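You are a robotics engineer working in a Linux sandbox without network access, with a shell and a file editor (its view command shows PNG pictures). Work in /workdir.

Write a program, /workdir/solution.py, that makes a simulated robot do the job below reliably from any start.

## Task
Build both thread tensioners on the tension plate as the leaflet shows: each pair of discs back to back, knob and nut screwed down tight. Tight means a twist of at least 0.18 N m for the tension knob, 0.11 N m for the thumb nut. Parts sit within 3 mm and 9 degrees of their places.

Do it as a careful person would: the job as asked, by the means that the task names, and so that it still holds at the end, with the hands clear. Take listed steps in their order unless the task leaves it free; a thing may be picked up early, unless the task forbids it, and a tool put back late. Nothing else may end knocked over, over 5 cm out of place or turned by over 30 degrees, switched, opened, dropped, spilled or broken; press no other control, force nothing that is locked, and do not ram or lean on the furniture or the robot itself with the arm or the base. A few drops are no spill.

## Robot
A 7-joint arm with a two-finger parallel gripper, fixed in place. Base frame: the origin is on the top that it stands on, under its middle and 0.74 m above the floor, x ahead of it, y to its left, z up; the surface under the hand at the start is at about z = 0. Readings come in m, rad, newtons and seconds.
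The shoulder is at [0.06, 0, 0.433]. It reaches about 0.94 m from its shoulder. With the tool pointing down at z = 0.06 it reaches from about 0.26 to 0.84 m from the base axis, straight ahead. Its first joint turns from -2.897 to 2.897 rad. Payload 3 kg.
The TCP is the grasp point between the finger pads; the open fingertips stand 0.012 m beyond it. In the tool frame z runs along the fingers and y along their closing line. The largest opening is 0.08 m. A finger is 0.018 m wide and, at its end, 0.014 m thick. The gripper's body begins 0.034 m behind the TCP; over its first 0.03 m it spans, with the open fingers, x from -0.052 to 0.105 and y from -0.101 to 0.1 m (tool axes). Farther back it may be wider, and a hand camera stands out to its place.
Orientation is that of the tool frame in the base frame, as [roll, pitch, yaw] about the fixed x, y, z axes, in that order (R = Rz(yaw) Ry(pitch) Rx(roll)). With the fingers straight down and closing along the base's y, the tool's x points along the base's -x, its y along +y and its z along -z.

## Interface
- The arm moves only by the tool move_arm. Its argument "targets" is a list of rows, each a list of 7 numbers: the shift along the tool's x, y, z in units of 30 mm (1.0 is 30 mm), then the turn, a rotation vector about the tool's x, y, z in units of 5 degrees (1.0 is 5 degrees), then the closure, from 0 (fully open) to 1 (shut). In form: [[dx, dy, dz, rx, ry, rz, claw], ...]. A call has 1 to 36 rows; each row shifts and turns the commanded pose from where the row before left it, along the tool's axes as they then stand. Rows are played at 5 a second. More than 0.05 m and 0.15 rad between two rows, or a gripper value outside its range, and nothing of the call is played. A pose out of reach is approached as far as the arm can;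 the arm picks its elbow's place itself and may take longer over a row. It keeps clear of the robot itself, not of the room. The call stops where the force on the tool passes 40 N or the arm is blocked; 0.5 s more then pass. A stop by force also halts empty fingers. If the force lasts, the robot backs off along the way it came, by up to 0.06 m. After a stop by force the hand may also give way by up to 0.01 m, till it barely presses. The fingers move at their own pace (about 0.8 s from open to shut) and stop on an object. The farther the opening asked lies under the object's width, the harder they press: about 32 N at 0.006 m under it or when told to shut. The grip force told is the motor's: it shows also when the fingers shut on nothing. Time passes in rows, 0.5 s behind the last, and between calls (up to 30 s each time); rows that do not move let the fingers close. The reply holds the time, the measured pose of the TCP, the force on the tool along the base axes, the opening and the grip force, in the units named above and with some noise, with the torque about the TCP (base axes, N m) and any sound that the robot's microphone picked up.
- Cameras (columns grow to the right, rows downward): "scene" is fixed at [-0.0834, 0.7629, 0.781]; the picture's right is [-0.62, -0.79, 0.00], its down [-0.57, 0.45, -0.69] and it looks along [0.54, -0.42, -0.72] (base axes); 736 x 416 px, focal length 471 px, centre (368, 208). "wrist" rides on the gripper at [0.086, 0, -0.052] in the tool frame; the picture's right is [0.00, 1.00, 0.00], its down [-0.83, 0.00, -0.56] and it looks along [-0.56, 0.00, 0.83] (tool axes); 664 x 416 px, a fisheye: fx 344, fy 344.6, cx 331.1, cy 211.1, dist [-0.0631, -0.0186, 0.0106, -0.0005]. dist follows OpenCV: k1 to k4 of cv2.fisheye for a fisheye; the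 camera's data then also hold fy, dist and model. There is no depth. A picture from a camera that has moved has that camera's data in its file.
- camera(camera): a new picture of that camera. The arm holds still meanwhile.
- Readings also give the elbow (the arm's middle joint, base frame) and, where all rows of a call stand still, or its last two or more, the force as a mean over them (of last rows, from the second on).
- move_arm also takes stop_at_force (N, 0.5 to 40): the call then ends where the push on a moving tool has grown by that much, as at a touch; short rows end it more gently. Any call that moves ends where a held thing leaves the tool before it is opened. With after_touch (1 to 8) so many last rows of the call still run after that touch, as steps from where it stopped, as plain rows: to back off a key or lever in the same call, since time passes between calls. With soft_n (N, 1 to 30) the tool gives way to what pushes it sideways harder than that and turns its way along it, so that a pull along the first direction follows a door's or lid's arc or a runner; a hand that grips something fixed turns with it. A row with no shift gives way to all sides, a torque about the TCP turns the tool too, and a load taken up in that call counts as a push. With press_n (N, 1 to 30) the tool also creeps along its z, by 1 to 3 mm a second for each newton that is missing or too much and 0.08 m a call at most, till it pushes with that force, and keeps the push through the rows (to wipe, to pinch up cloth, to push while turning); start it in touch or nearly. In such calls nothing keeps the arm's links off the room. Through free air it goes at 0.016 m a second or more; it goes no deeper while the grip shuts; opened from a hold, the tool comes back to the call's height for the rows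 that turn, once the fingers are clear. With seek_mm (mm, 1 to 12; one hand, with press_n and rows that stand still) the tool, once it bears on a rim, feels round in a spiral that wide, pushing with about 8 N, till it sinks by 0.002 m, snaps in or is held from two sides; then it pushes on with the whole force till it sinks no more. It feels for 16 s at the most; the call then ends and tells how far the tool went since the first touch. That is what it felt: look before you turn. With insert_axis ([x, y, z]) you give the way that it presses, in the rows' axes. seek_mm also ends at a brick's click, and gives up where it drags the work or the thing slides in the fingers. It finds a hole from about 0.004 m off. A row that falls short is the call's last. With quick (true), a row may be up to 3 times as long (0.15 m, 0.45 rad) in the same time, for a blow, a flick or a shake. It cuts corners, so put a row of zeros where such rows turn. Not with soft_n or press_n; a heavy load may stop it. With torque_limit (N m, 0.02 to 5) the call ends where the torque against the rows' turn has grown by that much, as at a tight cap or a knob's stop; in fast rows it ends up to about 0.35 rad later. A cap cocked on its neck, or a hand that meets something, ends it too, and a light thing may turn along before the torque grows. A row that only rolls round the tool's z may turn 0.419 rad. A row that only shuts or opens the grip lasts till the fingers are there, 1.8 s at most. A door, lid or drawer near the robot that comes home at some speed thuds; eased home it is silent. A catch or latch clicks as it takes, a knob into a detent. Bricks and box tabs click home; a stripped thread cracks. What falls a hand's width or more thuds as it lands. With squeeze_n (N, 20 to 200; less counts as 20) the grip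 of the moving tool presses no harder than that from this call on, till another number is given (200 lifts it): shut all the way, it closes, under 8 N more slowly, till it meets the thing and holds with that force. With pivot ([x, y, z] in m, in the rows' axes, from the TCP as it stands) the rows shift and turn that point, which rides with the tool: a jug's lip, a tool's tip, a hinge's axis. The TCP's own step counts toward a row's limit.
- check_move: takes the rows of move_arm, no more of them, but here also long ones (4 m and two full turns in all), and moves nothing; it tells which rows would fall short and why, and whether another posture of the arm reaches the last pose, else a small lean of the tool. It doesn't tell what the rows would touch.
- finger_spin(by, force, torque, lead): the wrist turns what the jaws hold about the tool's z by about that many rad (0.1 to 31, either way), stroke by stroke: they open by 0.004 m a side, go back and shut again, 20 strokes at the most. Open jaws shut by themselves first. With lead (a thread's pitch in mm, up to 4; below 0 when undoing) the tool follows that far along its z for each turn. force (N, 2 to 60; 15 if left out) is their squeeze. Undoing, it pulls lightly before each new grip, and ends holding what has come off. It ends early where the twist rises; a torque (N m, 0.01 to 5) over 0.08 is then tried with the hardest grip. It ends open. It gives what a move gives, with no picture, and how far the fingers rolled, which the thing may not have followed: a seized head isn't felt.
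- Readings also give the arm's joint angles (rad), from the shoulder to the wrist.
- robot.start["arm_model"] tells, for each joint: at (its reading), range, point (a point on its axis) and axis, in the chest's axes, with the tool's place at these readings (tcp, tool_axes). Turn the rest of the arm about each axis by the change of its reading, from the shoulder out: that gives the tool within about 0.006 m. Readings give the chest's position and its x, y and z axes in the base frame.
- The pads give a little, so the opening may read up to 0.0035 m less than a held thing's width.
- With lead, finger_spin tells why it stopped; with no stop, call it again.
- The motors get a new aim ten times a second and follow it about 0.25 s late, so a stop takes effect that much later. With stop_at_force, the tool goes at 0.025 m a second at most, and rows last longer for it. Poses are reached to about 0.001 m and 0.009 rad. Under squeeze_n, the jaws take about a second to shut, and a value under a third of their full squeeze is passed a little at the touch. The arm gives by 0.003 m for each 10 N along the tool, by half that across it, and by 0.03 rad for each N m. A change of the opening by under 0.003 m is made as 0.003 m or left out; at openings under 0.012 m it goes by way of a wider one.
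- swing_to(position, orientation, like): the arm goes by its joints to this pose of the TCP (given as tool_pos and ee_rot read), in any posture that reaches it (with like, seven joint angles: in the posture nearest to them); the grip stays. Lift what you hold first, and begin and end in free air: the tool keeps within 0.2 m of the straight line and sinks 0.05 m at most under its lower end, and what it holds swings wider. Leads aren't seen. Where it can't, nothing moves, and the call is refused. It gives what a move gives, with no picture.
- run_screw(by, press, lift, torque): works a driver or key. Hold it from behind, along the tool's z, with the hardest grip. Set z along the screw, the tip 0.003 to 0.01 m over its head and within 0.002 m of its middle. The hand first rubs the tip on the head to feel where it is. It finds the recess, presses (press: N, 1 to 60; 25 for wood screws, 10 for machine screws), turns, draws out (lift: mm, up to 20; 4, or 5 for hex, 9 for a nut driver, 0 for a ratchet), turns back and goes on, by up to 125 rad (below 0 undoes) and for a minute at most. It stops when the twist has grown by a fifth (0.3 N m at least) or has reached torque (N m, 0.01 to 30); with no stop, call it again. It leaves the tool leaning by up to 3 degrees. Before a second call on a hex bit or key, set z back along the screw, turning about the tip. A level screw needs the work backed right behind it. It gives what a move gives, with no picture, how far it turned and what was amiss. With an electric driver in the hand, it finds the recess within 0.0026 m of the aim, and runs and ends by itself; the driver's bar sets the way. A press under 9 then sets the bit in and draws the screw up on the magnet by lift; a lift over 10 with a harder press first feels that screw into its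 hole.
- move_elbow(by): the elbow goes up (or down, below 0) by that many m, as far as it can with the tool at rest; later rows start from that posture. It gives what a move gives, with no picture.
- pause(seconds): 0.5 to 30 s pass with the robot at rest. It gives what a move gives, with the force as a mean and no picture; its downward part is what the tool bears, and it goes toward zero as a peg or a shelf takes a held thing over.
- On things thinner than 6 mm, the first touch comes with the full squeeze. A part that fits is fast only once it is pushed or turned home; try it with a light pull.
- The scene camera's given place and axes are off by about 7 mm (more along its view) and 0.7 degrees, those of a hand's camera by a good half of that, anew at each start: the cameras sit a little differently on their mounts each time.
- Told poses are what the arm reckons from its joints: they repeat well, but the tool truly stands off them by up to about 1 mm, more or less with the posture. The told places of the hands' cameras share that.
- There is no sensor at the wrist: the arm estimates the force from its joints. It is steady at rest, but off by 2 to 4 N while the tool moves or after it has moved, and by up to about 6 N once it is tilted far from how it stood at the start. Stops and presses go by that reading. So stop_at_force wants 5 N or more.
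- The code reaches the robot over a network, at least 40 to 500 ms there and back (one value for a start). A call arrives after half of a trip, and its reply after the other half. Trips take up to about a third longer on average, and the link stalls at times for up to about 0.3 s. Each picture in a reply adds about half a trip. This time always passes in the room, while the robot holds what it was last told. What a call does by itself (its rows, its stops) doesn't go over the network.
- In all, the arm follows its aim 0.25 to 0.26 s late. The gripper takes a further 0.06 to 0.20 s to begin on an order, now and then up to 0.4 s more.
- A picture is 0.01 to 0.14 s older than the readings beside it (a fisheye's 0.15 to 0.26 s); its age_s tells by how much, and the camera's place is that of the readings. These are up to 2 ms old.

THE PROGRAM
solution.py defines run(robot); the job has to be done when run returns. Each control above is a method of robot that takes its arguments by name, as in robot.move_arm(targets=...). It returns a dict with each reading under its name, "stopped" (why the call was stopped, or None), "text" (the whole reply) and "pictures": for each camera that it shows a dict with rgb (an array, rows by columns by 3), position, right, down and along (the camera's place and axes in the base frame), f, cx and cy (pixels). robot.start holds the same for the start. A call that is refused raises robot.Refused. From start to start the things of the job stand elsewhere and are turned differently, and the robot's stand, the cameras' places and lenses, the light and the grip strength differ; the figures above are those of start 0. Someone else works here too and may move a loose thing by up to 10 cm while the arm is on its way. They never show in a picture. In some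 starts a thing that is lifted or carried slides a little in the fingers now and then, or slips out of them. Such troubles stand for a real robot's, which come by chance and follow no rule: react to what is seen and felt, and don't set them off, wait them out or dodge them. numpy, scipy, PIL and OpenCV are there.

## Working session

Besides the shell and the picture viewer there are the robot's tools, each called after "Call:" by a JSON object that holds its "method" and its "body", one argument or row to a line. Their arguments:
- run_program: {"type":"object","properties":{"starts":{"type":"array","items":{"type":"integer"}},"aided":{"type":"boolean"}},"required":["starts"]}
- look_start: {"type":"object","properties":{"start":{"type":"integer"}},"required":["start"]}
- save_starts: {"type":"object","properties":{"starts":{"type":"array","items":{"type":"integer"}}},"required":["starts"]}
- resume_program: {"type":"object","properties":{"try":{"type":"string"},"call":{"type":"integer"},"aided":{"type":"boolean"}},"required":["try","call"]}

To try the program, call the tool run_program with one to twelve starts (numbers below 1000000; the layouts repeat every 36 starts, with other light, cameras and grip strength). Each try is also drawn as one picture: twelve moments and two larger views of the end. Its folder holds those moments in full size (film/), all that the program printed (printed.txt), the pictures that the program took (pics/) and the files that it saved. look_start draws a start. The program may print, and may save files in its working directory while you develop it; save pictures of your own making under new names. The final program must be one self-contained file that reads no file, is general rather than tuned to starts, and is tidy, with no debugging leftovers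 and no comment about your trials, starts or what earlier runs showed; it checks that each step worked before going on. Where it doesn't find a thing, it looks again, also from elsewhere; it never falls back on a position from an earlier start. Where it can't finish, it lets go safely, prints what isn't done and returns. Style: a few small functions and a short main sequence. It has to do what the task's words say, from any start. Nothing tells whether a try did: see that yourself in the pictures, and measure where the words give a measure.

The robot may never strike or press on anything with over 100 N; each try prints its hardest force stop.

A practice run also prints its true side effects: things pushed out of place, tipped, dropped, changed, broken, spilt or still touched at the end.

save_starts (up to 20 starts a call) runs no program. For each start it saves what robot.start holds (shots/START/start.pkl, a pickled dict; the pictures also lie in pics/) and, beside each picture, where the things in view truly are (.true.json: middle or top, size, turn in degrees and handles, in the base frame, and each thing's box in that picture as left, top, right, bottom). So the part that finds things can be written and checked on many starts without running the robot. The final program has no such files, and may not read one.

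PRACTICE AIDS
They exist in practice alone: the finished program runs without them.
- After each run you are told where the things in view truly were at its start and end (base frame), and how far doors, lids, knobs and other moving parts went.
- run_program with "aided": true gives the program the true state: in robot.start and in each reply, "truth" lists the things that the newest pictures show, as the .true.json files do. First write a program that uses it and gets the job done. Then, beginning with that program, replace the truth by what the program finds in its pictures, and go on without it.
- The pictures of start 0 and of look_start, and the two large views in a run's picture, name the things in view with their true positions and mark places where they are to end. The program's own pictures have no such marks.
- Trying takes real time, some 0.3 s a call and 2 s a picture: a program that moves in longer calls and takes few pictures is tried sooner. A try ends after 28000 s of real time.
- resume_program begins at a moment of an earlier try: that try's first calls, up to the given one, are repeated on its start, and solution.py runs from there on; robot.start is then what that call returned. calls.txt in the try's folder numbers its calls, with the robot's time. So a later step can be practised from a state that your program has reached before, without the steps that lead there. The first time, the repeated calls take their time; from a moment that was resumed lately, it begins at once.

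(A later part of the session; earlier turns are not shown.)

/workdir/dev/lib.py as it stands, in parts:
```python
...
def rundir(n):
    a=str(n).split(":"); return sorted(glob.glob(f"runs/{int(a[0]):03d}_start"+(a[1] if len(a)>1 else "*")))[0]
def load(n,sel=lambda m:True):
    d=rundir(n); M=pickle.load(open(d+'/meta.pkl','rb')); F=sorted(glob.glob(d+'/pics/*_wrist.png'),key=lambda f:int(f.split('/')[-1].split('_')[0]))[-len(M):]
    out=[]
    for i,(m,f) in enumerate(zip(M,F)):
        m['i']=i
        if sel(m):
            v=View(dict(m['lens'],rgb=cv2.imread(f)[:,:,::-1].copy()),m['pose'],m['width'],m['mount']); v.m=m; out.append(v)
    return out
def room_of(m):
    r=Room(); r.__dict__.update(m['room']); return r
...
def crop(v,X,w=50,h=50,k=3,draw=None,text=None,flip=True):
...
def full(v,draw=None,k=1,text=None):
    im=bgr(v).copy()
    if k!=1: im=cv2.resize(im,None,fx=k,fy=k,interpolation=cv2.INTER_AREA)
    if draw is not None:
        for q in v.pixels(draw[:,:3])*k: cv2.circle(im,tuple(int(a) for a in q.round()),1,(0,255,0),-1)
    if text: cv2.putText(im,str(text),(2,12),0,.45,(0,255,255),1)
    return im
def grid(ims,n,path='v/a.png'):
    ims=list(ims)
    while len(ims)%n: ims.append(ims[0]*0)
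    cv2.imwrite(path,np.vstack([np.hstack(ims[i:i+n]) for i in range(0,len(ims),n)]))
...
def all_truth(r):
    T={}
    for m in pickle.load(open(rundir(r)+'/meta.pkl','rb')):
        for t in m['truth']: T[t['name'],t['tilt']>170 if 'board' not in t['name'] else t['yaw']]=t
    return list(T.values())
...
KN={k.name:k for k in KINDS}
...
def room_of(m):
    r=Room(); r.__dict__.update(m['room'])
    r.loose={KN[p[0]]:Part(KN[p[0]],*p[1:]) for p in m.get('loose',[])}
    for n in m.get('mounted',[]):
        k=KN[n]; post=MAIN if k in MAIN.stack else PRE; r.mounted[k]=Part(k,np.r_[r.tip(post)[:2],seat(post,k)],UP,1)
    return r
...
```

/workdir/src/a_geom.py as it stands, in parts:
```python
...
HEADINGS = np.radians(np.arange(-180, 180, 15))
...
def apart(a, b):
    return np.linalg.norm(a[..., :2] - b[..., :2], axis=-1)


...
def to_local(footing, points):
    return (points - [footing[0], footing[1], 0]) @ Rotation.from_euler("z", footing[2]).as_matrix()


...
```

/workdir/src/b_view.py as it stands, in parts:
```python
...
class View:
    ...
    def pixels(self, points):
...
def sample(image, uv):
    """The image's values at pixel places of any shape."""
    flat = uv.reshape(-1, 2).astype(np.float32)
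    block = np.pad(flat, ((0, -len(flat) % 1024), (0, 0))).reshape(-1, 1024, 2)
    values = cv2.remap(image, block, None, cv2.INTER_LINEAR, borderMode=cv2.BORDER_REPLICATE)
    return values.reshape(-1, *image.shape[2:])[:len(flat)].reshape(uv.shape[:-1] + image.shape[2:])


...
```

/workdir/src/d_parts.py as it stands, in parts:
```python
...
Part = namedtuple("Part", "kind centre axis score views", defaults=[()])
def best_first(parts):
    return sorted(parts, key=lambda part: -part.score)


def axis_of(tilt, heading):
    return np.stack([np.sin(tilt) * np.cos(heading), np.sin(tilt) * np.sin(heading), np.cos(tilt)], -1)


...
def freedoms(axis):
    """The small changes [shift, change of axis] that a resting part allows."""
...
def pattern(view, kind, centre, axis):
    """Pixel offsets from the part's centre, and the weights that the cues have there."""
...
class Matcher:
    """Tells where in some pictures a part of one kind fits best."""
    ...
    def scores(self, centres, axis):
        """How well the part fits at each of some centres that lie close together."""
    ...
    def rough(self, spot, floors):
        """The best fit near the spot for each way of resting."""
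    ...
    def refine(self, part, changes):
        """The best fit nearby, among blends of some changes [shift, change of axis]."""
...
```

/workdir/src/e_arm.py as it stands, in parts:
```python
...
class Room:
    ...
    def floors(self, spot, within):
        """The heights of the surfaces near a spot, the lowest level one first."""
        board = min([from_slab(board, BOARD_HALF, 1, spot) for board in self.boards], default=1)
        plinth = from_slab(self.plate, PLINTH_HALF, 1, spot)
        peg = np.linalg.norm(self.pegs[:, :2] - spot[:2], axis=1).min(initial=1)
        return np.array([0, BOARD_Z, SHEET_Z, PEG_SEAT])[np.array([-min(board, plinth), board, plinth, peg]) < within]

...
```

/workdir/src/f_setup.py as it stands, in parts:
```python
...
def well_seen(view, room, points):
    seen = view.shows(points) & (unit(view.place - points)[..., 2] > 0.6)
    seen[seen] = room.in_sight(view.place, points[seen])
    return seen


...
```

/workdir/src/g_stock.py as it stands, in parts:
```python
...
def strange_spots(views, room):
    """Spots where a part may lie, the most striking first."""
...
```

```bash
cd /workdir && ls runs | tail -15; cat runs/017_start18/log.txt | cut -c1-260 | head -120
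```

```text
016_start2
016_start3
016_start9
017_start0
017_start1
017_start10
017_start13
017_start18
017_start19
017_start21
017_start22
017_start29
017_start4
017_start5
017_start8
  53     94 inspect [0.235, -0.137, 0.018] felt washer 0.86 tilt 0 [13, 14] ('felt washer', [-0.8, -0.4, -0.5], 0)
  60    105 inspect [0.197, 0.013, 0.018] upper small disc 0.77 tilt 0 [15, 16] ('small tension disc', [-1.4, 0.8, 0.1], 0)
  68    119 inspect [0.309, 0.493, 0.018] lower small disc 0.79 tilt 0 [17, 18] ('small tension disc', [-0.5, -0.6, -0.0], 180)
  74    128 inspect [0.249, 0.435, 0.018] upper large disc 0.87 tilt 0 [19, 20] ('large tension disc', [0.0, -0.1, 0.1], 0)
  81    141 inspect [0.269, -0.011, 0.018] lower large disc 0.87 tilt 0 [21, 22] ('large tension disc', [0.2, 0.2, 0.1], 180)
  88    153 inspect [0.295, 0.449, 0.018] large spring 0.71 tilt 0 [23, 24] ('large coil spring', [-0.7, -0.8, -0.4], 0)
  96    167 inspect [0.185, -0.051, 0.018] pressure collar 0.88 tilt 0 [25, 26] ('pressure collar', [-0.0, 0.0, 0.0], 0)
 104    180 inspect [0.153, 0.171, 0.012] tension knob 0.58 tilt 0 [27, 28] ('tension knob', [0.6, -0.4, -0.0], 0)
 113    198 inspect [0.385, -0.063, 0.012] scale ring 0.79 tilt 0 [29, 30] ('scale ring', [-0.4, -0.4, 0.0], 0)
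 122    214 inspect [0.401, 0.517, 0.012] small spring 0.69 tilt 0 [31, 32] ('small coil spring', [0.1, -0.3, -0.0], 0)
 128    224 inspect [0.195, 0.353, 0.012] thumb nut 0.68 tilt 0 [33, 34] ('thumb nut', [0.1, 0.8, 0.0], 0)
 129    227 TROUBLE the hand cannot get there
 138    246 again felt washer [0.02 0.25 0.  ] 0.79 0.86 36
 146    259 hold [ 0.15 -0.56  6.15] [ 0.17  0.   -0.99] 0.0198 35.5 [ 0.23 -0.14  0.03 -1.05  0.17  0.  ]
 149    262    true in hand felt washer [-1.13  0.25 -1.55] 2 pic 37
 153    268    true in hand felt washer [-0.69  0.07 -0.86] 2 pic 38
 159    278 poke [0. 0. 0.] False [ 0.1  -0.43 -8.13] [0.7, -2.0, 1.7] 0.0198
 160    280 down False [ -0.4   -0.13 -33.33] 0.0006 [0.9, -0.1, 2.6]
 170    296 again lower large disc [0.21 0.36 0.  ] 0.88 0.87 40
 174    305 hold [ 0.12 -0.3   7.33] [ 0.17  0.   -0.98] 0.035 35.6 [ 0.27 -0.    0.02  0.26  0.17  0.  ]
 177    308    true in hand large tension disc [-1.03 -0.35 -0.38] 180 pic 41
 182    316    true in hand large tension disc [-1.11  0.58 -0.8 ] 179 pic 42
 188    326 poke [0. 0. 0.] False [ 0.07  0.42 -7.3 ] [1.1, 0.1, 0.3] 0.035
 189    328 down False [ -0.53   0.32 -31.  ] -0.0001 [0.7, -0.7, 0.1]
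 198    341 again upper large disc [-0.3   0.66  0.  ] 0.89 0.87 44
 201    348 hold [0.05 0.04 5.94] [ 0. -0. -1.] 0.0347 35.7 [ 0.24  0.43  0.03  1.57 -0.    0.  ]
 204    351    true in hand large tension disc [-0.07  0.03 -0.14] 0 pic 45
 209    360    true in hand large tension disc [ 0.3   0.62 -0.34] 0 pic 46
 215    369 poke [0. 0. 0.] False [ 0.1  -0.35 -6.44] [0.5, -0.7, 1.9] 0.0347
 216    371 down False [ -0.5    0.35 -37.94] -0.001 [1.1, -0.2, 3.2]
 225    390 again pressure collar [-0.03 -0.01  0.  ] 0.7 0.88 48
 229    398 hold [-0.21 -0.01  6.23] [-0.34 -0.   -0.94] 0.0194 35.9 [ 0.19 -0.05  0.03  3.14 -0.35 -0.  ]
 232    402    true in hand pressure collar [ 0.16  0.1  -0.79] 0 pic 49
 232    402 refused swing_to it found no way there; nothing moved [ 0.9   0.21 -0.18  2.78  0.22  0.5  -3.16]
 232    402 refused swing_to it found no way there; nothing moved [ 0.82  0.21 -0.1   2.79 -0.    0.49 -3.21]
 232    402 refused swing_to it found no way there; nothing moved [ 0.9   0.21 -0.18  2.78  0.22  0.5  -3.16]
 232    402 refused swing_to it found no way there; nothing moved [ 0.82  0.21 -0.1   2.79 -0.    0.49 -3.21]
 232    402 refused swing_to it found no way there; nothing moved [ 0.5   0.21  0.16  2.8   0.22  0.47 -2.96]
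 232    402 refused swing_to it found no way there; nothing moved [ 0.73  0.18 -0.01  2.8  -0.22  0.51 -3.25]
 232    402 refused swing_to it found no way there; nothing moved [ 0.5   0.21  0.16  2.8   0.22  0.47 -2.96]
 232    402 refused swing_to it found no way there; nothing moved [ 0.9   0.21 -0.18  2.78  0.22  0.5  -3.16]
 232    402 refused swing_to it found no way there; nothing moved [ 0.73  0.18 -0.01  2.8  -0.22  0.51 -3.25]
 232    402 refused swing_to it found no way there; nothing moved [ 0.9   0.21 -0.18  2.78  0.22  0.5  -3.16]
 232    402 refused swing_to it found no way there; nothing moved [ 0.82  0.21 -0.1   2.79 -0.    0.49 -3.21]
 232    402 refused swing_to it found no way there; nothing moved [ 0.82  0.21 -0.1   2.79 -0.    0.49 -3.21]
 232    402 TROUBLE the hand cannot get there
 266    485 inspect [0.187, -0.047, 0.018] pressure collar 0.88 tilt 0 [58, 59] ('pressure collar', [-0.5, 0.1, -0.0], 0)
 267    488 refused swing_to it found no way there; nothing moved [ 0.22  0.51 -0.28  2.97 -0.2   0.3  -0.11]
 272    497 again pressure collar [ 0.19 -0.45  0.  ] 0.69 0.88 60
 280    510 hold [ 0.37 -0.69  6.06] [-0.34 -0.   -0.94] 0.0194 35.8 [ 0.19 -0.05  0.03  3.14 -0.35 -0.  ]
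 283    513    true in hand pressure collar [-0.39 -0.39 -0.3 ] 0 pic 61
 283    513 refused swing_to it found no way there; nothing moved [ 0.7  -0.13  0.    2.92  0.    0.36 -3.23]
 283    513 refused swing_to it found no way there; nothing moved [ 0.7  -0.13  0.    2.92  0.    0.36 -2.96]
 283    513 refused swing_to it found no way there; nothing moved [ 0.7  -0.13  0.    2.92  0.    0.36 -3.23]
 283    513 refused swing_to it found no way there; nothing moved [ 0.7  -0.13  0.    2.92  0.    0.36 -2.96]
 283    513 refused swing_to it found no way there; nothing moved [ 0.73  0.18 -0.01  2.8  -0.22  0.51 -3.25]
 283    513 refused swing_to it found no way there; nothing moved [ 0.73  0.18 -0.01  2.8  -0.22  0.51 -3.25]
 283    513 refused swing_to it found no way there; nothing moved [ 0.22 -0.62 -0.64  2.82 -0.46  0.9  -3.17]
 283    513 refused swing_to it found no way there; nothing moved [ 0.7  -0.13  0.    2.92  0.    0.36 -3.23]
 283    513 refused swing_to it found no way there; nothing moved [ 0.7  -0.13  0.    2.92  0.    0.36 -2.96]
 283    513 refused swing_to it found no way there; nothing moved [ 1.17  0.22 -0.39  2.81 -0.22  0.44 -3.46]
 283    513 refused swing_to it found no way there; nothing moved [ 0.22 -0.62 -0.64  2.82 -0.46  0.9  -3.17]
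 283    513 refused swing_to it found no way there; nothing moved [ 0.7  -0.13  0.    2.92  0.    0.36 -2.96]
 283    513 TROUBLE the hand cannot get there
 316    591 inspect [0.187, -0.047, 0.018] pressure collar 0.88 tilt 0 [70, 71] ('pressure collar', [-0.1, -0.3, -0.0], 0)
 317    597 refused swing_to it found no way there; nothing moved [-0.3   0.49 -0.04  2.93 -0.51  0.39  0.2 ]
 317    597 refused swing_to it found no way there; nothing moved [ 0.22  0.51 -0.28  2.97 -0.2   0.3  -0.11]
 317    597 refused swing_to it found no way there; nothing moved [-0.31  0.48 -0.03  2.93 -0.51  0.39  0.2 ]
 322    606 again pressure collar [-0.02  0.1   0.  ] 0.72 0.88 72
 330    619 hold [-0.29 -0.13  5.97] [-0.34  0.   -0.94] 0.0195 36.0 [ 0.19 -0.05  0.03  3.14 -0.35 -0.  ]
 333    623    true in hand pressure collar [ 0.18  0.19 -0.08] 0 pic 73
 333    623 refused swing_to it found no way there; nothing moved [ 0.7  -0.13  0.    2.92  0.    0.36 -3.23]
 333    623 refused swing_to it found no way there; nothing moved [ 0.7  -0.13  0.    2.92  0.    0.36 -2.97]
 333    623 refused swing_to it found no way there; nothing moved [ 0.7  -0.13  0.    2.92  0.    0.36 -3.23]
 333    623 refused swing_to it found no way there; nothing moved [ 0.7  -0.13  0.    2.92  0.    0.36 -2.97]
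 333    623 refused swing_to it found no way there; nothing moved [ 0.73  0.18 -0.01  2.8  -0.22  0.51 -3.25]
 333    623 refused swing_to it found no way there; nothing moved [ 0.73  0.18 -0.01  2.8  -0.22  0.51 -3.25]
 333    623 refused swing_to it found no way there; nothing moved [ 0.7  -0.13  0.    2.92  0.    0.36 -3.23]
 333    623 refused swing_to it found no way there; nothing moved [ 0.7  -0.13  0.    2.92  0.    0.36 -2.97]
 333    623 refused swing_to it found no way there; nothing moved [ 0.23 -0.62 -0.64  2.82 -0.46  0.9  -3.16]
 333    623 refused swing_to it found no way there; nothing moved [ 0.23 -0.62 -0.64  2.82 -0.46  0.9  -3.16]
 333    623 refused swing_to it found no way there; nothing moved [ 1.17  0.22 -0.38  2.81 -0.22  0.44 -3.46]
 333    623 refused swing_to it found no way there; nothing moved [ 0.73  0.18 -0.01  2.8  -0.22  0.51 -3.25]
 333    623 TROUBLE the hand cannot get there
 366    700 inspect [0.187, -0.047, 0.018] pressure collar 0.88 tilt 0 [82, 83] ('pressure collar', [0.1, 0.2, -0.0], 0)
 367    704 refused swing_to it found no way there; nothing moved [-0.3   0.49 -0.03  2.93 -0.51  0.39  0.2 ]
 367    704 refused swing_to it found no way there; nothing moved [ 0.22  0.51 -0.28  2.97 -0.2   0.3  -0.11]
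 367    704 refused swing_to it found no way there; nothing moved [-0.31  0.48 -0.03  2.93 -0.51  0.39  0.2 ]
 372    712 again pressure collar [ 0.17 -0.14  0.  ] 0.72 0.88 84
 375    719 hold [-0.08 -0.2   5.69] [-0.34 -0.   -0.94] 0.0195 36.1 [ 0.19 -0.05  0.03  3.14 -0.35 -0.  ]
 378    723    true in hand pressure collar [ 0.64 -0.57 -0.04] 0 pic 85
 378    723 refused swing_to it found no way there; nothing moved [ 0.7  -0.13  0.    2.92  0.    0.36 -3.23]
 378    723 refused swing_to it found no way there; nothing moved [ 0.7  -0.13  0.    2.92  0.    0.36 -2.97]
 378    723 refused swing_to it found no way there; nothing moved [ 0.7  -0.13  0.    2.92  0.    0.36 -3.23]
 378    723 refused swing_to it found no way there; nothing moved [ 0.7  -0.13  0.    2.92  0.    0.36 -2.97]
 378    723 refused swing_to it found no way there; nothing moved [ 0.58  0.21  0.06  2.87 -0.21  0.07 -3.34]
 378    723 refused swing_to it found no way there; nothing moved [ 0.58  0.21  0.06  2.87 -0.21  0.07 -3.34]
 378    723 refused swing_to it found no way there; nothing moved [ 0.7  -0.13  0.    2.92  0.    0.36 -3.23]
 378    723 refused swing_to it found no way there; nothing moved [ 0.7  -0.13  0.    2.92  0.    0.36 -2.97]
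 378    723 refused swing_to it found no way there; nothing moved [ 0.22 -0.62 -0.64  2.82 -0.46  0.9  -3.16]
 378    723 refused swing_to it found no way there; nothing moved [ 0.22 -0.62 -0.64  2.82 -0.46  0.9  -3.16]
 378    723 refused swing_to it found no way there; nothing moved [ 0.58  0.21  0.06  2.87 -0.21  0.07 -3.34]
 378    723 refused swing_to it found no way there; nothing moved [ 1.17  0.22 -0.38  2.81 -0.22  0.44 -3.46]
 378    723 TROUBLE the hand cannot get there
 415    808 inspect [0.183, -0.053, 0.018] pressure collar 0.87 tilt 0 [95, 96] ('pressure collar', [-0.1, -0.1, 0.0], 0)
 416    812 refused swing_to it found no way there; nothing moved [ 0.22  0.51 -0.28  2.97 -0.2   0.3  -0.11]
 421    820 again pressure collar [-0.34 -0.13  0.  ] 0.72 0.87 97
 424    826 hold [-0.05  0.07  5.87] [-0.34 -0.   -0.94] 0.0194 35.9 [ 0.19 -0.05  0.03  3.14 -0.35 -0.  ]
 427    829    true in hand pressure collar [0.01 0.31 0.11] 0 pic 98
 427    829 refused swing_to it found no way there; nothing moved [ 0.7  -0.13  0.    2.92  0.    0.36 -3.23]
 427    829 refused swing_to it found no way there; nothing moved [ 0.7  -0.13  0.    2.92  0.    0.36 -2.97]
 427    829 refused swing_to it found no way there; nothing moved [ 0.7  -0.13  0.    2.92  0.    0.36 -3.23]
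 427    829 refused swing_to it found no way there; nothing moved [ 0.7  -0.13  0.    2.92  0.    0.36 -2.97]
 427    829 refused swing_to it found no way there; nothing moved [ 0.73  0.18 -0.01  2.8  -0.22  0.51 -3.25]
 427    829 refused swing_to it found no way there; nothing moved [ 0.73  0.18 -0.01  2.8  -0.22  0.51 -3.25]
 427    829 refused swing_to it found no way there; nothing moved [ 0.7  -0.13  0.    2.92  0.    0.36 -3.23]
 427    829 refused swing_to it found no way there; nothing moved [ 0.7  -0.13  0.    2.92  0.    0.36 -2.97]
 427    829 refused swing_to it found no way there; nothing moved [ 0.22 -0.62 -0.64  2.82 -0.46  0.9  -3.17]
 427    829 refused swing_to it found no way there; nothing moved [ 0.22 -0.62 -0.64  2.82 -0.46  0.9  -3.17]
 427    829 refused swing_to it found no way there; nothing moved [ 1.17  0.22 -0.38  2.81 -0.22  0.44 -3.46]
```

```bash
cd /workdir && ls runs/017_start18 runs/017_start18/film; sed -n '215,236p' runs/017_start18/calls.txt | cut -c1-330; sed -n '126,132p' runs/017_start18/calls.txt | cut -c1-330
```

```text
runs/017_start18:
calls.txt
film
film.png
log.txt
meta.pkl
pics
printed.txt
solution.py
swings.npy

runs/017_start18/film:
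00_0s.png
01_31s.png
02_81s.png
03_127s.png
04_179s.png
05_257s.png
06_396s.png
07_548s.png
08_678s.png
09_794s.png
10_979s.png
11_1197s.png
215 368.6 s move_arm
216 371.2 s move_arm
217 372.7 s move_arm
218 374.7 s move_arm
219 376.8 s pause
220 377.2 s camera
221 380.2 s move_arm
222 383.7 s swing_to
223 388.2 s check_move
224 389.6 s pause
225 390.2 s camera
226 392.8 s move_arm
227 394.4 s move_arm
228 395.6 s move_arm
229 398.3 s move_arm
230 400.2 s move_arm
231 401.8 s pause
232 402.2 s camera
233 411.1 s move_arm
234 413.3 s move_arm
235 414.8 s pause
236 415.2 s camera
126 222.5 s swing_to
127 223.7 s pause
128 224.0 s camera
129 227.4 s move_arm
130 228.8 s move_arm
131 230.3 s move_arm
132 231.8 s pause
```

View /workdir/runs/017_start18/film/06_396s.png

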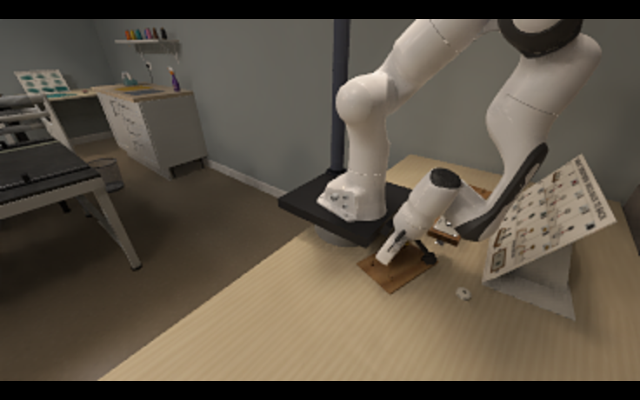

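```bash
cd /workdir && for s in 0; do echo == $s; grep -v "true in hand" runs/017_start$s/log.txt | cut -c1-200 | head -60; done
```

```text
== 0
  53     77 inspect [0.147, 0.421, 0.018] felt washer 0.84 tilt 0 [15, 16] ('felt washer', [-0.3, -0.2, -0.5], 0)
  59     86 inspect [0.659, 0.274, 0.018] lower small disc 0.77 tilt 0 [17, 18] ('small tension disc', [-0.4, 0.4, 0.0], 180)
  65     94 inspect [0.293, 0.439, 0.018] upper small disc 0.8 tilt 0 [19, 20] ('small tension disc', [-0.7, -0.3, 0.0], 0)
  71    101 inspect [0.263, 0.387, 0.018] lower large disc 0.84 tilt 0 [21, 22] ('large tension disc', [-1.0, 0.0, 0.1], 180)
  77    111 inspect [0.599, 0.331, 0.018] upper large disc 0.81 tilt 0 [23, 24] ('large tension disc', [-0.8, 0.5, 0.1], 0)
  83    120 inspect [0.231, 0.467, 0.018] pressure collar 0.84 tilt 0 [25, 26] ('pressure collar', [-0.8, 0.6, -0.0], 0)
  95    140 inspect [0.191, 0.535, 0.012] tension knob 0.56 tilt 93 [27, 28, 29, 30] ('tension knob', [-0.2, -0.0, 0.2], 96)
 102    153 inspect [0.791, 0.264, 0.012] large spring 0.66 tilt 0 [31, 32] ('large coil spring', [-0.5, 0.3, -0.5], 0)
 108    162 inspect [0.577, 0.191, 0.012] small spring 0.65 tilt 0 [33, 34] ('small coil spring', [-0.3, -0.1, 0.0], 0)
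 114    169 inspect [0.769, 0.44, 0.012] thumb nut 0.73 tilt 0 [35, 36] ('thumb nut', [-0.5, 0.5, -0.1], 0)
 121    180 inspect [0.169, 0.483, 0.018] scale ring 0.0454 tilt 12 [37, 38] ('felt washer', [25.1, 56.5, -0.2], 0)
 127    192 inspect [0.295, 0.265, 0.012] scale ring 0.76 tilt 0 [39, 40] ('scale ring', [-0.6, -0.0, 0.1], 0)
 133    209 again tension knob [ 0.01 -0.68  0.  ] 0.57 0.56 41
 141    222 hold [5.73 0.29 9.07] [-0.73 -0.   -0.69] 0.0284 32.1 [0.19 0.56 0.02 1.37 0.84 0.  ]
 142    224   stopped move_arm stopped in row 5: the held thing left the tool; the commanded pose is now the measured one
 142    224 TROUBLE stopped in row 5: the held thing left the tool; the commanded pose is now the measured one
 152    241 again thumb nut [-0.04  0.01  0.  ] 0.76 0.73 43
 157    249 hold [-0.12  0.18  5.85] [ 0.5  -0.   -0.86] 0.0234 31.9 [ 0.77  0.44  0.02 -2.62  0.52  0.  ]
 165    261   stopped move_arm stopped in row 13: the force on the tool changed by as much as was asked; the commanded pose now lies on the row's line, as far along as the tool got
 174    274 inspect [0.325, 0.566, 0.015] thumb nut 0.65 tilt 0 [46, 47] ('thumb nut', [-0.4, -0.1, 0.1], 0)
 174    274 STAGED thumb nut [0.32 0.57 0.02] [0. 0. 1.]
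 179    282 again felt washer [ 0.11 -0.04  0.  ] 0.78 0.84 48
 187    293 hold [ 0.08 -0.21  5.14] [-0. -0. -1.] 0.0201 32.3 [0.14 0.43 0.03 3.14 0.   0.  ]
 197    306 poke [0. 0. 0.] False [ 0.    0.17 -7.32] [-1.5, 2.5, 1.0] 0.0201
 198    308 down False [  0.2   -0.03 -35.92] 0.0001 [-1.5, 1.2, -1.3]
 207    319 again lower large disc [-0.08  0.02  0.  ] 0.78 0.84 52
 210    325 hold [0.23 0.06 7.38] [-0. -0. -1.] 0.0347 31.3 [0.27 0.38 0.02 3.14 0.   0.  ]
 224    341 poke [0. 0. 0.] False [ 0.36  0.31 -6.16] [0.0, 0.4, -0.8] 0.0347
 225    343 down False [  0.26  -0.29 -33.06] -0.0001 [-0.2, 0.5, -1.3]
 234    355 again upper large disc [-0.13 -0.05  0.  ] 0.84 0.81 56
 242    366 hold [-0.8  -0.2   6.61] [ 0. -0. -1.] 0.0347 32.3 [0.59 0.34 0.03 3.14 0.   0.  ]
 256    383 poke [0. 0. 0.] False [ 0.17 -0.06 -6.58] [-2.1, 0.1, -2.1] 0.0347
 257    386 down False [  0.17  -0.16 -36.88] 0.0001 [-2.4, -1.9, -0.9]
 266    398 again pressure collar [0.06 0.06 0.  ] 0.78 0.84 60
 274    410 hold [ 0.31 -0.61  5.95] [-0. -0. -1.] 0.0198 31.8 [ 0.23  0.47  0.03 -2.36  0.    0.  ]
 287    424 poke [0. 0. 0.] False [-0.25  0.86 -6.62] [-1.4, 0.7, -1.1] 0.0198
 288    426 down False [ -0.45  -0.24 -31.82] -0.0008 [-0.7, 0.9, 0.3]
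 297    440 again large spring [ 0.15 -0.11  0.  ] 0.68 0.66 64
 305    451 hold [-0.57 -0.74  7.62] [ 0.17  0.   -0.99] 0.0135 31.7 [ 0.79  0.26  0.01 -2.88  0.17  0.  ]
 317    467 poke [0. 0. 0.] False [-0.46  0.1  -6.58] [-0.8, 0.6, 0.3] 0.0135
 318    469 down False [  0.24  -0.7  -27.28] -0.0003 [-1.2, 0.9, 0.0]
 324    476 posture off 324 [ 0.03  0.   -0.09 -0.01 -0.3  -0.    0.25] [ 0.82  0.59 -0.    2.7   0.   -0.15 -3.36]
 327    480 again scale ring [ 0.18 -0.13  0.  ] 0.71 0.76 68
 335    490 hold [-0.06  0.6   9.61] [ 0.  0. -1.] 0.033 31.1 [ 0.3   0.26  0.01 -2.1   0.    0.  ]
 349    507 poke [0. 0. 0.] False [-0.06  0.   -6.88] [-2.1, 2.7, 0.4] 0.033
 350    508 down False [ -0.26   0.2  -13.18] 0.0008 [-0.8, 1.4, 1.5]
 389    580 inspect [0.197, 0.553, 0.012] tension knob 0.5 tilt 96 [79, 80, 81, 82] ('tension knob', [-1.3, -0.9, 0.5], 96)
 394    592 again tension knob [-0.06 -0.49  0.  ] 0.69 0.5 83
 402    603 hold [-0.35 -0.25  5.16] [ 1.   -0.01  0.01] 0.0294 31.6 [ 0.19  0.56  0.02 -1.77 -0.1   0.  ]
 426    641 inspect [0.425, 0.465, 0.018] tension knob 0.53 tilt 94 [86, 87, 88, 89] ('tension knob', [-0.3, 0.0, 0.3], 96)
 426    641 STAGED tension knob [0.42 0.46 0.02] [-0.04  1.   -0.06]
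 432    657 again tension knob [ 0.37 -0.68  0.  ] 0.5 0.53 90
 440    668 hold [-0.11  0.27  5.01] [-0.64 -0.01 -0.77] 0.029 32.2 [ 0.42  0.47  0.02  1.61  0.93 -0.  ]
 459    700 inspect [0.431, 0.336, 0.044] tension knob 0.61 tilt 0 [93, 94] ('tension knob', [-0.2, -0.1, -0.1], 0)
 459    700 STAGED tension knob [0.43 0.34 0.04] [0. 0. 1.]
 465    710 again tension knob [-0.11 -0.07  0.  ] 0.19 0.61 95
 465    710 TROUBLE the tension knob is no longer where it was
 504    779 inspect [0.549, 0.313, 0.012] tension knob 0.12 tilt 95 [106, 107] ('tension knob', [106.4, -21.5, -23.6], 0)
 511    792 inspect [0.237, 0.465, 0.018] tension knob -0.0614 tilt 90 [108, 109] ('peg board', [33.8, 27.2, 11.0], 0)
 517    804 inspect [0.665, 0.338, 0.018] tension knob -0.07 tilt 0 [110, 111] ('peg board', [0.6, 35.3, 7.0], 0)
```

```bash
cd /workdir && cat > dev/t24.py <<'E'
from lib import *
r=sys.argv[1]; idx=[int(a) for a in sys.argv[2].split(',')]; X=[float(a) for a in sys.argv[3].split(',')] if len(sys.argv)>3 else None
V=load(r,lambda m:m['i'] in idx)
if X: grid([crop(v,X,55,55,3,text=f"{v.m['i']} d={np.linalg.norm(v.place-X):.2f}") for v in V],min(4,len(V)))
else: grid([full(v,k=.75,text=v.m['i'])[::-1,::-1] for v in V],min(2,len(V)))
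E
python3 dev/t24.py 17:0 41,42,93,95
```

```text
(no output)
```

View /workdir/v/a.png

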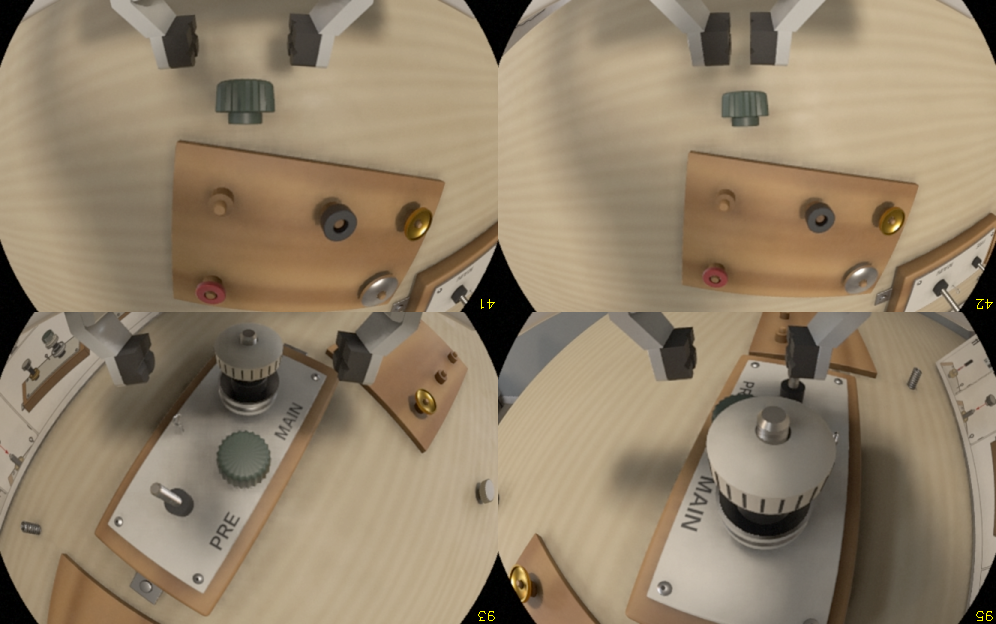

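```bash
cd /workdir && for s in 1; do echo == $s; grep -E "inspect|TROUBLE|TOUCH|POKE|STAGED|refus" runs/017_start$s/log.txt | cut -c1-150 | head -24; done; cat > dev/t25.py <<'E'
from lib import *
r=sys.argv[1]; V=load(r,lambda m:'overview' in m['stack'] and m['i']<int(sys.argv[2])); 
M=pickle.load(open(rundir(r)+'/meta.pkl','rb')); room=room_of(M[V[-1].m['i']+1])
T=[t for t in all_truth(r) if t['name']==sys.argv[3]][0]; c=np.array(T['centre']); print(T, to_local(room.plate,c), to_local(room.leaflet,c))
print([(v.m['i'],well_seen(v,room,c[None])[0],round(np.linalg.norm(v.place-c),2)) for v in V])
S=strange_spots(V,room); print(len(S),np.flatnonzero(apart(S,c)<.015)[:5])
grid([crop(v,c,55,55,2,text=v.m['i']) for v in V],5)
E
python3 dev/t25.py 17:1 20 "thumb nut"
```

```text
== 1
  59     84 inspect [0.069, -0.296, 0.018] felt washer 0.81 tilt 0 [16, 17] ('felt washer', [-0.6, 0.3, -0.5], 0)
  65     93 inspect [0.598, -0.371, 0.018] lower small disc 0.77 tilt 0 [18, 19] ('small tension disc', [-0.5, -0.3, 0.0], 180)
  72    103 inspect [0.143, -0.17, 0.018] upper small disc 0.77 tilt 0 [20, 21] ('small tension disc', [-0.2, -0.3, 0.0], 0)
  79    112 inspect [0.171, -0.218, 0.018] lower large disc 0.86 tilt 0 [22, 23] ('large tension disc', [-0.8, -0.5, 0.1], 180)
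  86    123 inspect [0.533, -0.302, 0.018] upper large disc 0.85 tilt 0 [24, 25] ('large tension disc', [-0.4, -0.4, -0.0], 0)
  94    134 inspect [0.093, -0.202, 0.018] pressure collar 0.83 tilt 0 [26, 27] ('pressure collar', [-0.5, 0.3, -0.0], 0)
 101    144 inspect [0.086, -0.49, 0.012] tension knob 0.64 tilt 0 [28, 29] ('tension knob', [-0.1, 0.9, 0.0], 0)
 108    154 inspect [0.507, -0.18, 0.012] large spring 0.64 tilt 0 [30, 31] ('large coil spring', [-0.3, -0.1, -0.5], 0)
 115    164 inspect [0.126, -0.372, 0.012] scale ring 0.68 tilt 0 [32, 33] ('scale ring', [-0.4, 0.6, 0.0], 0)
 122    173 inspect [0.433, -0.232, 0.012] small spring 0.62 tilt 0 [34, 35] ('small coil spring', [-0.3, -0.1, -0.0], 0)
 122    173 inspect [0.096, -0.482, 0.012] thumb nut 0.0372 tilt 88 [28, 29] ('tension knob', [4.1, 16.6, 0.6], 0)
 134    193 inspect [0.713, -0.317, 0.012] thumb nut 0.3 tilt 0 [36, 37, 38, 39] ('thumb nut', [2.4, 0.6, -2.8], 94)
 134    193 inspect [0.7, -0.327, 0.012] thumb nut 0.27 tilt 180 [36, 37] ('thumb nut', [2.5, 1.1, 5.1], 94)
 140    205 inspect [0.668, -0.375, 0.018] thumb nut -0.0533 tilt 0 [40, 41] ('thumb nut', [-47.4, -41.0, 5.0], 94)
 146    213 inspect [0.601, -0.305, 0.018] thumb nut -0.0451 tilt 88 [42, 43] ('peg board', [0.4, 35.4, 7.6], 0)
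 153    225 inspect [0.293, -0.289, 0.032] thumb nut 0.25 tilt 88 [44, 45] ('large tension disc', [98.3, -75.8, 22.6], 180)
 153    225 inspect [0.101, -0.494, 0.012] thumb nut 0.0172 tilt 88 [28, 29] ('tension knob', [12.3, 10.3, 0.6], 0)
 159    247 inspect [0.712, -0.329, 0.012] thumb nut 0.29 tilt 0 [36, 37, 46, 47] ('thumb nut', [2.6, 0.8, -2.8], 94)
 165    260 inspect [0.371, -0.287, 0.032] thumb nut 0.31 tilt 91 [48, 49] ('small coil spring', [-48.1, -43.3, 27.9], 0)
 165    260 inspect [0.053, -0.506, 0.012] thumb nut 0.0192 tilt 89 [28, 29] ('tension knob', [-11.4, -8.5, 0.5], 0)
 165    260 inspect [0.701, -0.315, 0.012] thumb nut 0.32 tilt 0 [36, 37] ('thumb nut', [2.4, 1.1, -2.9], 94)
 165    260 inspect [0.15, -0.388, 0.012] thumb nut 0.31 tilt 0 [32, 33] ('scale ring', [8.8, 1.7, 2.9], 0)
 171    274 inspect [0.039, -0.247, 0.018] thumb nut -0.0298 tilt 0 [50, 51] ('felt washer', [-41.3, 54.3, -4.0], 0)
 177    284 inspect [0.201, -0.28, 0.012] thumb nut 0.17 tilt 89 [52, 53] ('large tension disc', [32.7, -66.1, -5.4], 180)
{'name': 'thumb nut', 'centre': [0.709, -0.319, 0.012], 'size': [0.025, 0.025, 0.018], 'yaw': -112.0, 'tilt': 94, 'foot_top_z': [-0.003, 0.027]} [-0.3845  0.0317  0.012 ] [-0.3176 -0.1096  0.012 ]
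[(7, np.False_, np.float64(0.45)), (8, np.True_, np.float64(0.29)), (9, np.False_, np.float64(0.78)), (10, np.False_, np.float64(0.48)), (11, np.True_, np.float64(0.44)), (12, np.False_, np.float64(0.53)), (13, np.True_, np.float64(0.37)), (14, np.False_, np.float64(0.73)), (15, np.False_, np.float64(0.58))]
3295 [1622 1623 1624 1668 1675]
```

```bash
cd /workdir && python3 dev/t24.py 17:1 36,37,38,39 0.709,-0.319,0.012 && cat > dev/t26.py <<'E'
from lib import *
r=sys.argv[1]; idx=[int(a) for a in sys.argv[2].split(',')]; X=np.array([float(a) for a in sys.argv[3].split(',')]); k=KN[sys.argv[4]]
V=load(r,lambda m:m['i'] in idx); m=V[-1].m; room=room_of(m)
M=Matcher(k,V,m['white'])
for p in best_first(M.rough(X,room.floors(X,.02)))[:6]:
    q=M.refine(p,freedoms(p.axis)); print(round(p.score,3),round(q.score,3),q.centre,q.axis,[round(float(Matcher(k,[v],m['white']).scores(q.centre[None],q.axis)[0]),2) for v in V])
E
python3 dev/t26.py 17:1 36,37,38,39 0.709,-0.319,0.012 "thumb nut"
```

```text
0.276 0.298 [ 0.7113 -0.3184  0.0129] [0. 0. 1.] [0.31, 0.32, 0.26, 0.33]
0.229 0.264 [ 0.7116 -0.318   0.0134] [ 0.  0. -1.] [0.26, 0.32, 0.27, 0.28]
0.21 0.209 [ 0.7132 -0.3151  0.0197] [ 0.9625  0.2701 -0.0249] [0.25, 0.23, 0.22, 0.2]
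0.205 0.219 [ 0.7149 -0.3171  0.0197] [ 0.9998  0.0214 -0.0011] [0.36, 0.21, 0.2, 0.17]
0.188 0.198 [ 0.7119 -0.319   0.0197] [ 0.0155 -0.9999 -0.0017] [0.29, 0.25, 0.12, 0.2]
0.185 0.174 [ 0.7123 -0.3164  0.0198] [-0.8685 -0.4956 -0.0104] [0.15, 0.23, 0.24, 0.15]
```

View /workdir/v/a.png

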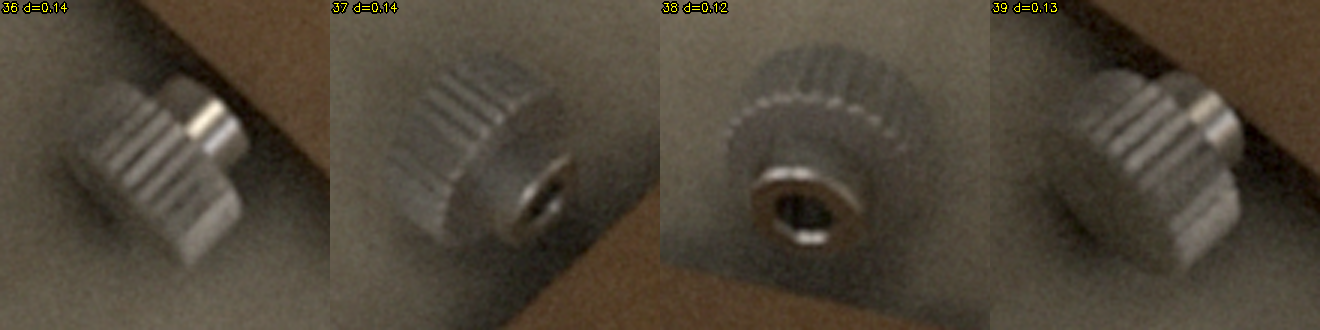

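```bash
cd /workdir && cat > dev/t27.py <<'E'
from lib import *
r=sys.argv[1]; idx=[int(a) for a in sys.argv[2].split(',')]; X=np.array([float(a) for a in sys.argv[3].split(',')]); k=KN[sys.argv[4]]; tilt=np.radians(float(sys.argv[5]))
V=load(r,lambda m:m['i'] in idx); m=V[-1].m; room=room_of(m)
M=Matcher(k,V,m['white']); F=[]
for h in HEADINGS:
    a=axis_of(tilt,h); F.append(M.refine(Part(k,X-a*(k.top+k.bottom)/2,a,0),freedoms(a)))
for q in best_first(F)[:3]: print(round(q.score,3),q.centre+q.axis*(k.top+k.bottom)/2-X,q.axis)
q=best_first(F)[0]; ims=[[],[],[]]
for v,L in zip(V,M.layers):
    o,w=pattern(v,k,q.centre,q.axis); s=(sample(L,v.pixels(q.centre)+o)*w).sum(0); print(s[:2].sum()/.3,s[2:4].sum()/.5,s[4]/.2)
    c=v.pixels(q.centre).round().astype(int); cut=lambda a:cv2.resize(a[c[1]-55:c[1]+55,c[0]-55:c[0]+55],None,fx=3,fy=3)
    im=cut(np.clip(v.rgb[...,::-1],0,255).astype(np.uint8))
    for p in (v.pixels(q.centre)+o-c+55.5)*3: cv2.circle(im,tuple(p.astype(int).tolist()),1,(0,255,0),-1)
    ims[0].append(im)
    e=L[...,2:4]; ims[1].append(cut(cv2.cvtColor(np.dstack([(np.arctan2(e[...,1],e[...,0])/np.pi*90+90),255+0*e[...,0],255*np.linalg.norm(e,axis=-1)]).astype(np.uint8),cv2.COLOR_HSV2BGR)))
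    ims[2].append(cut(np.dstack([np.clip(L[...,4]*127+127,0,255).astype(np.uint8)]*3)))
grid(sum(ims,[]),len(V)); print(m['white'])
E
python3 dev/t27.py 17:1 36,37,38,39 0.709,-0.319,0.012 "thumb nut" 94
```

```text
0.303 [-0.0014  0.0003  0.0006] [ 0.9882 -0.0156 -0.1522]
0.291 [-0.0013  0.0003  0.0005] [ 0.9875 -0.0277 -0.1549]
0.253 [-0.0005  0.0008  0.0002] [ 0.9979  0.0369 -0.0537]
0.5454987 0.5150667 0.79348725
0.10971027 0.2826021 0.45287362
0.028607186 0.3216232 0.18896855
0.18969853 0.4192053 0.104011625
[ 0.1357 -0.0364]
```

View /workdir/v/a.png

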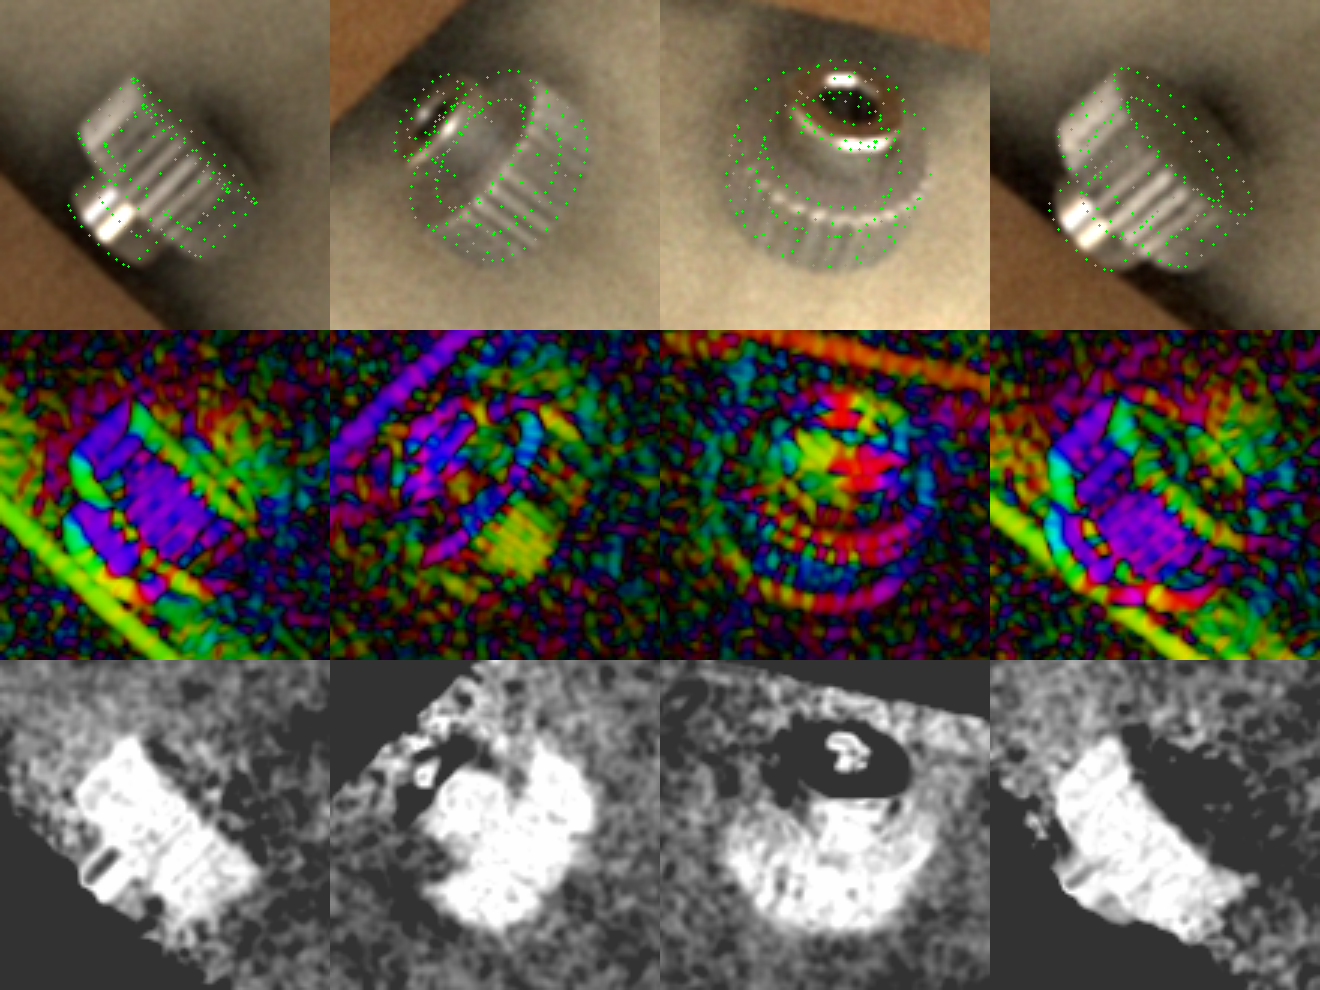

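```bash
cd /workdir && for s in 21 8; do echo == $s; grep -B4 -A2 -E "TROUBLE|TOUCH|POKE|DOWN|refus" runs/017_start$s/log.txt | grep -v "changed by as much" | cut -c1-190 | head -34; done
```

```text
== 21
 412    765 down False [ -0.1   -0.14 -32.04] -0.0013 [0.3, 0.1, -0.8]
 421    776 again large spring [1.6  0.28 0.  ] 0.4 0.41 103
 429    787 hold [ 0.19 -0.32  7.37] [-0.  0. -1.] 0.015 29.2 [ 0.47  0.31  0.04 -3.14  0.    0.  ]
 430    789   stopped move_arm stopped in row 4: the force on the tool passed its limit at 59 N (the readings are from after the stop); the commanded pose is now the measured one
 430    789 TROUBLE stopped in row 4: the force on the tool passed its limit at 59 N (the readings are from after the stop); the commanded pose is now the measured one
 469    858 inspect [0.505, 0.237, 0.012] large spring 0.73 tilt 0 [114, 115] ('large coil spring', [0.5, -0.1, -0.5], 0)
 474    865 again large spring [-0.21 -0.47  0.  ] 0.67 0.73 116
--
 513    916 hold [-5.88 -0.15 10.4 ] [ 0.69 -0.01 -0.72] 0.0317 29.1 [ 0.17  0.19  0.02  1.05  0.77 -0.  ]
 516    919    true in hand scale ring [ 0.9  -0.25  1.05] 0 pic 121
 520    923    true in hand scale ring [ 1.08 -0.37  0.8 ] 0 pic 122
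 526    931 POKE [0. 0. 0.] True [-0.43  0.09  0.38] [-0.5, -1.4, 0.5] 0.0317
 533    939 poke [0.92 0.92 0.  ] False [ 1.27  1.29 -7.02] [-1.5, 0.3, -0.9] 0.0317
 534    941 down False [  0.57   0.49 -13.62] 0.0001 [-1.2, -0.9, -0.5]
== 8
 157    343 hold [-0.02 -0.01  5.4 ] [ 0. -0. -1.] 0.02 33.0 [ 0.   -0.3   0.03  1.57  0.   -0.  ]
 160    347    true in hand felt washer [-0.68 -0.68 -0.8 ] 3 pic 44
 165    356    true in hand felt washer [-1.08  0.41  0.3 ] 3 pic 45
 171    366 POKE [0. 0. 0.] True [ 0.51 -0.58 -1.42] [-0.2, 1.2, 0.4] 0.02
 178    377 POKE [0.  1.3 0. ] True [-0.29  2.22 -0.52] [-0.5, 0.0, 1.0] 0.02
 185    388 POKE [-0.  -1.3  0. ] True [-0.59 -1.18 -1.12] [-0.5, 0.5, 1.0] 0.02
 192    399 poke [-1.17  0.65  0.  ] False [-0.49  0.52 -7.22] [0.0, -0.3, 1.1] 0.02
 193    402 down False [ -0.69   0.12 -35.82] 0.0005 [2.0, -0.6, 2.3]
```

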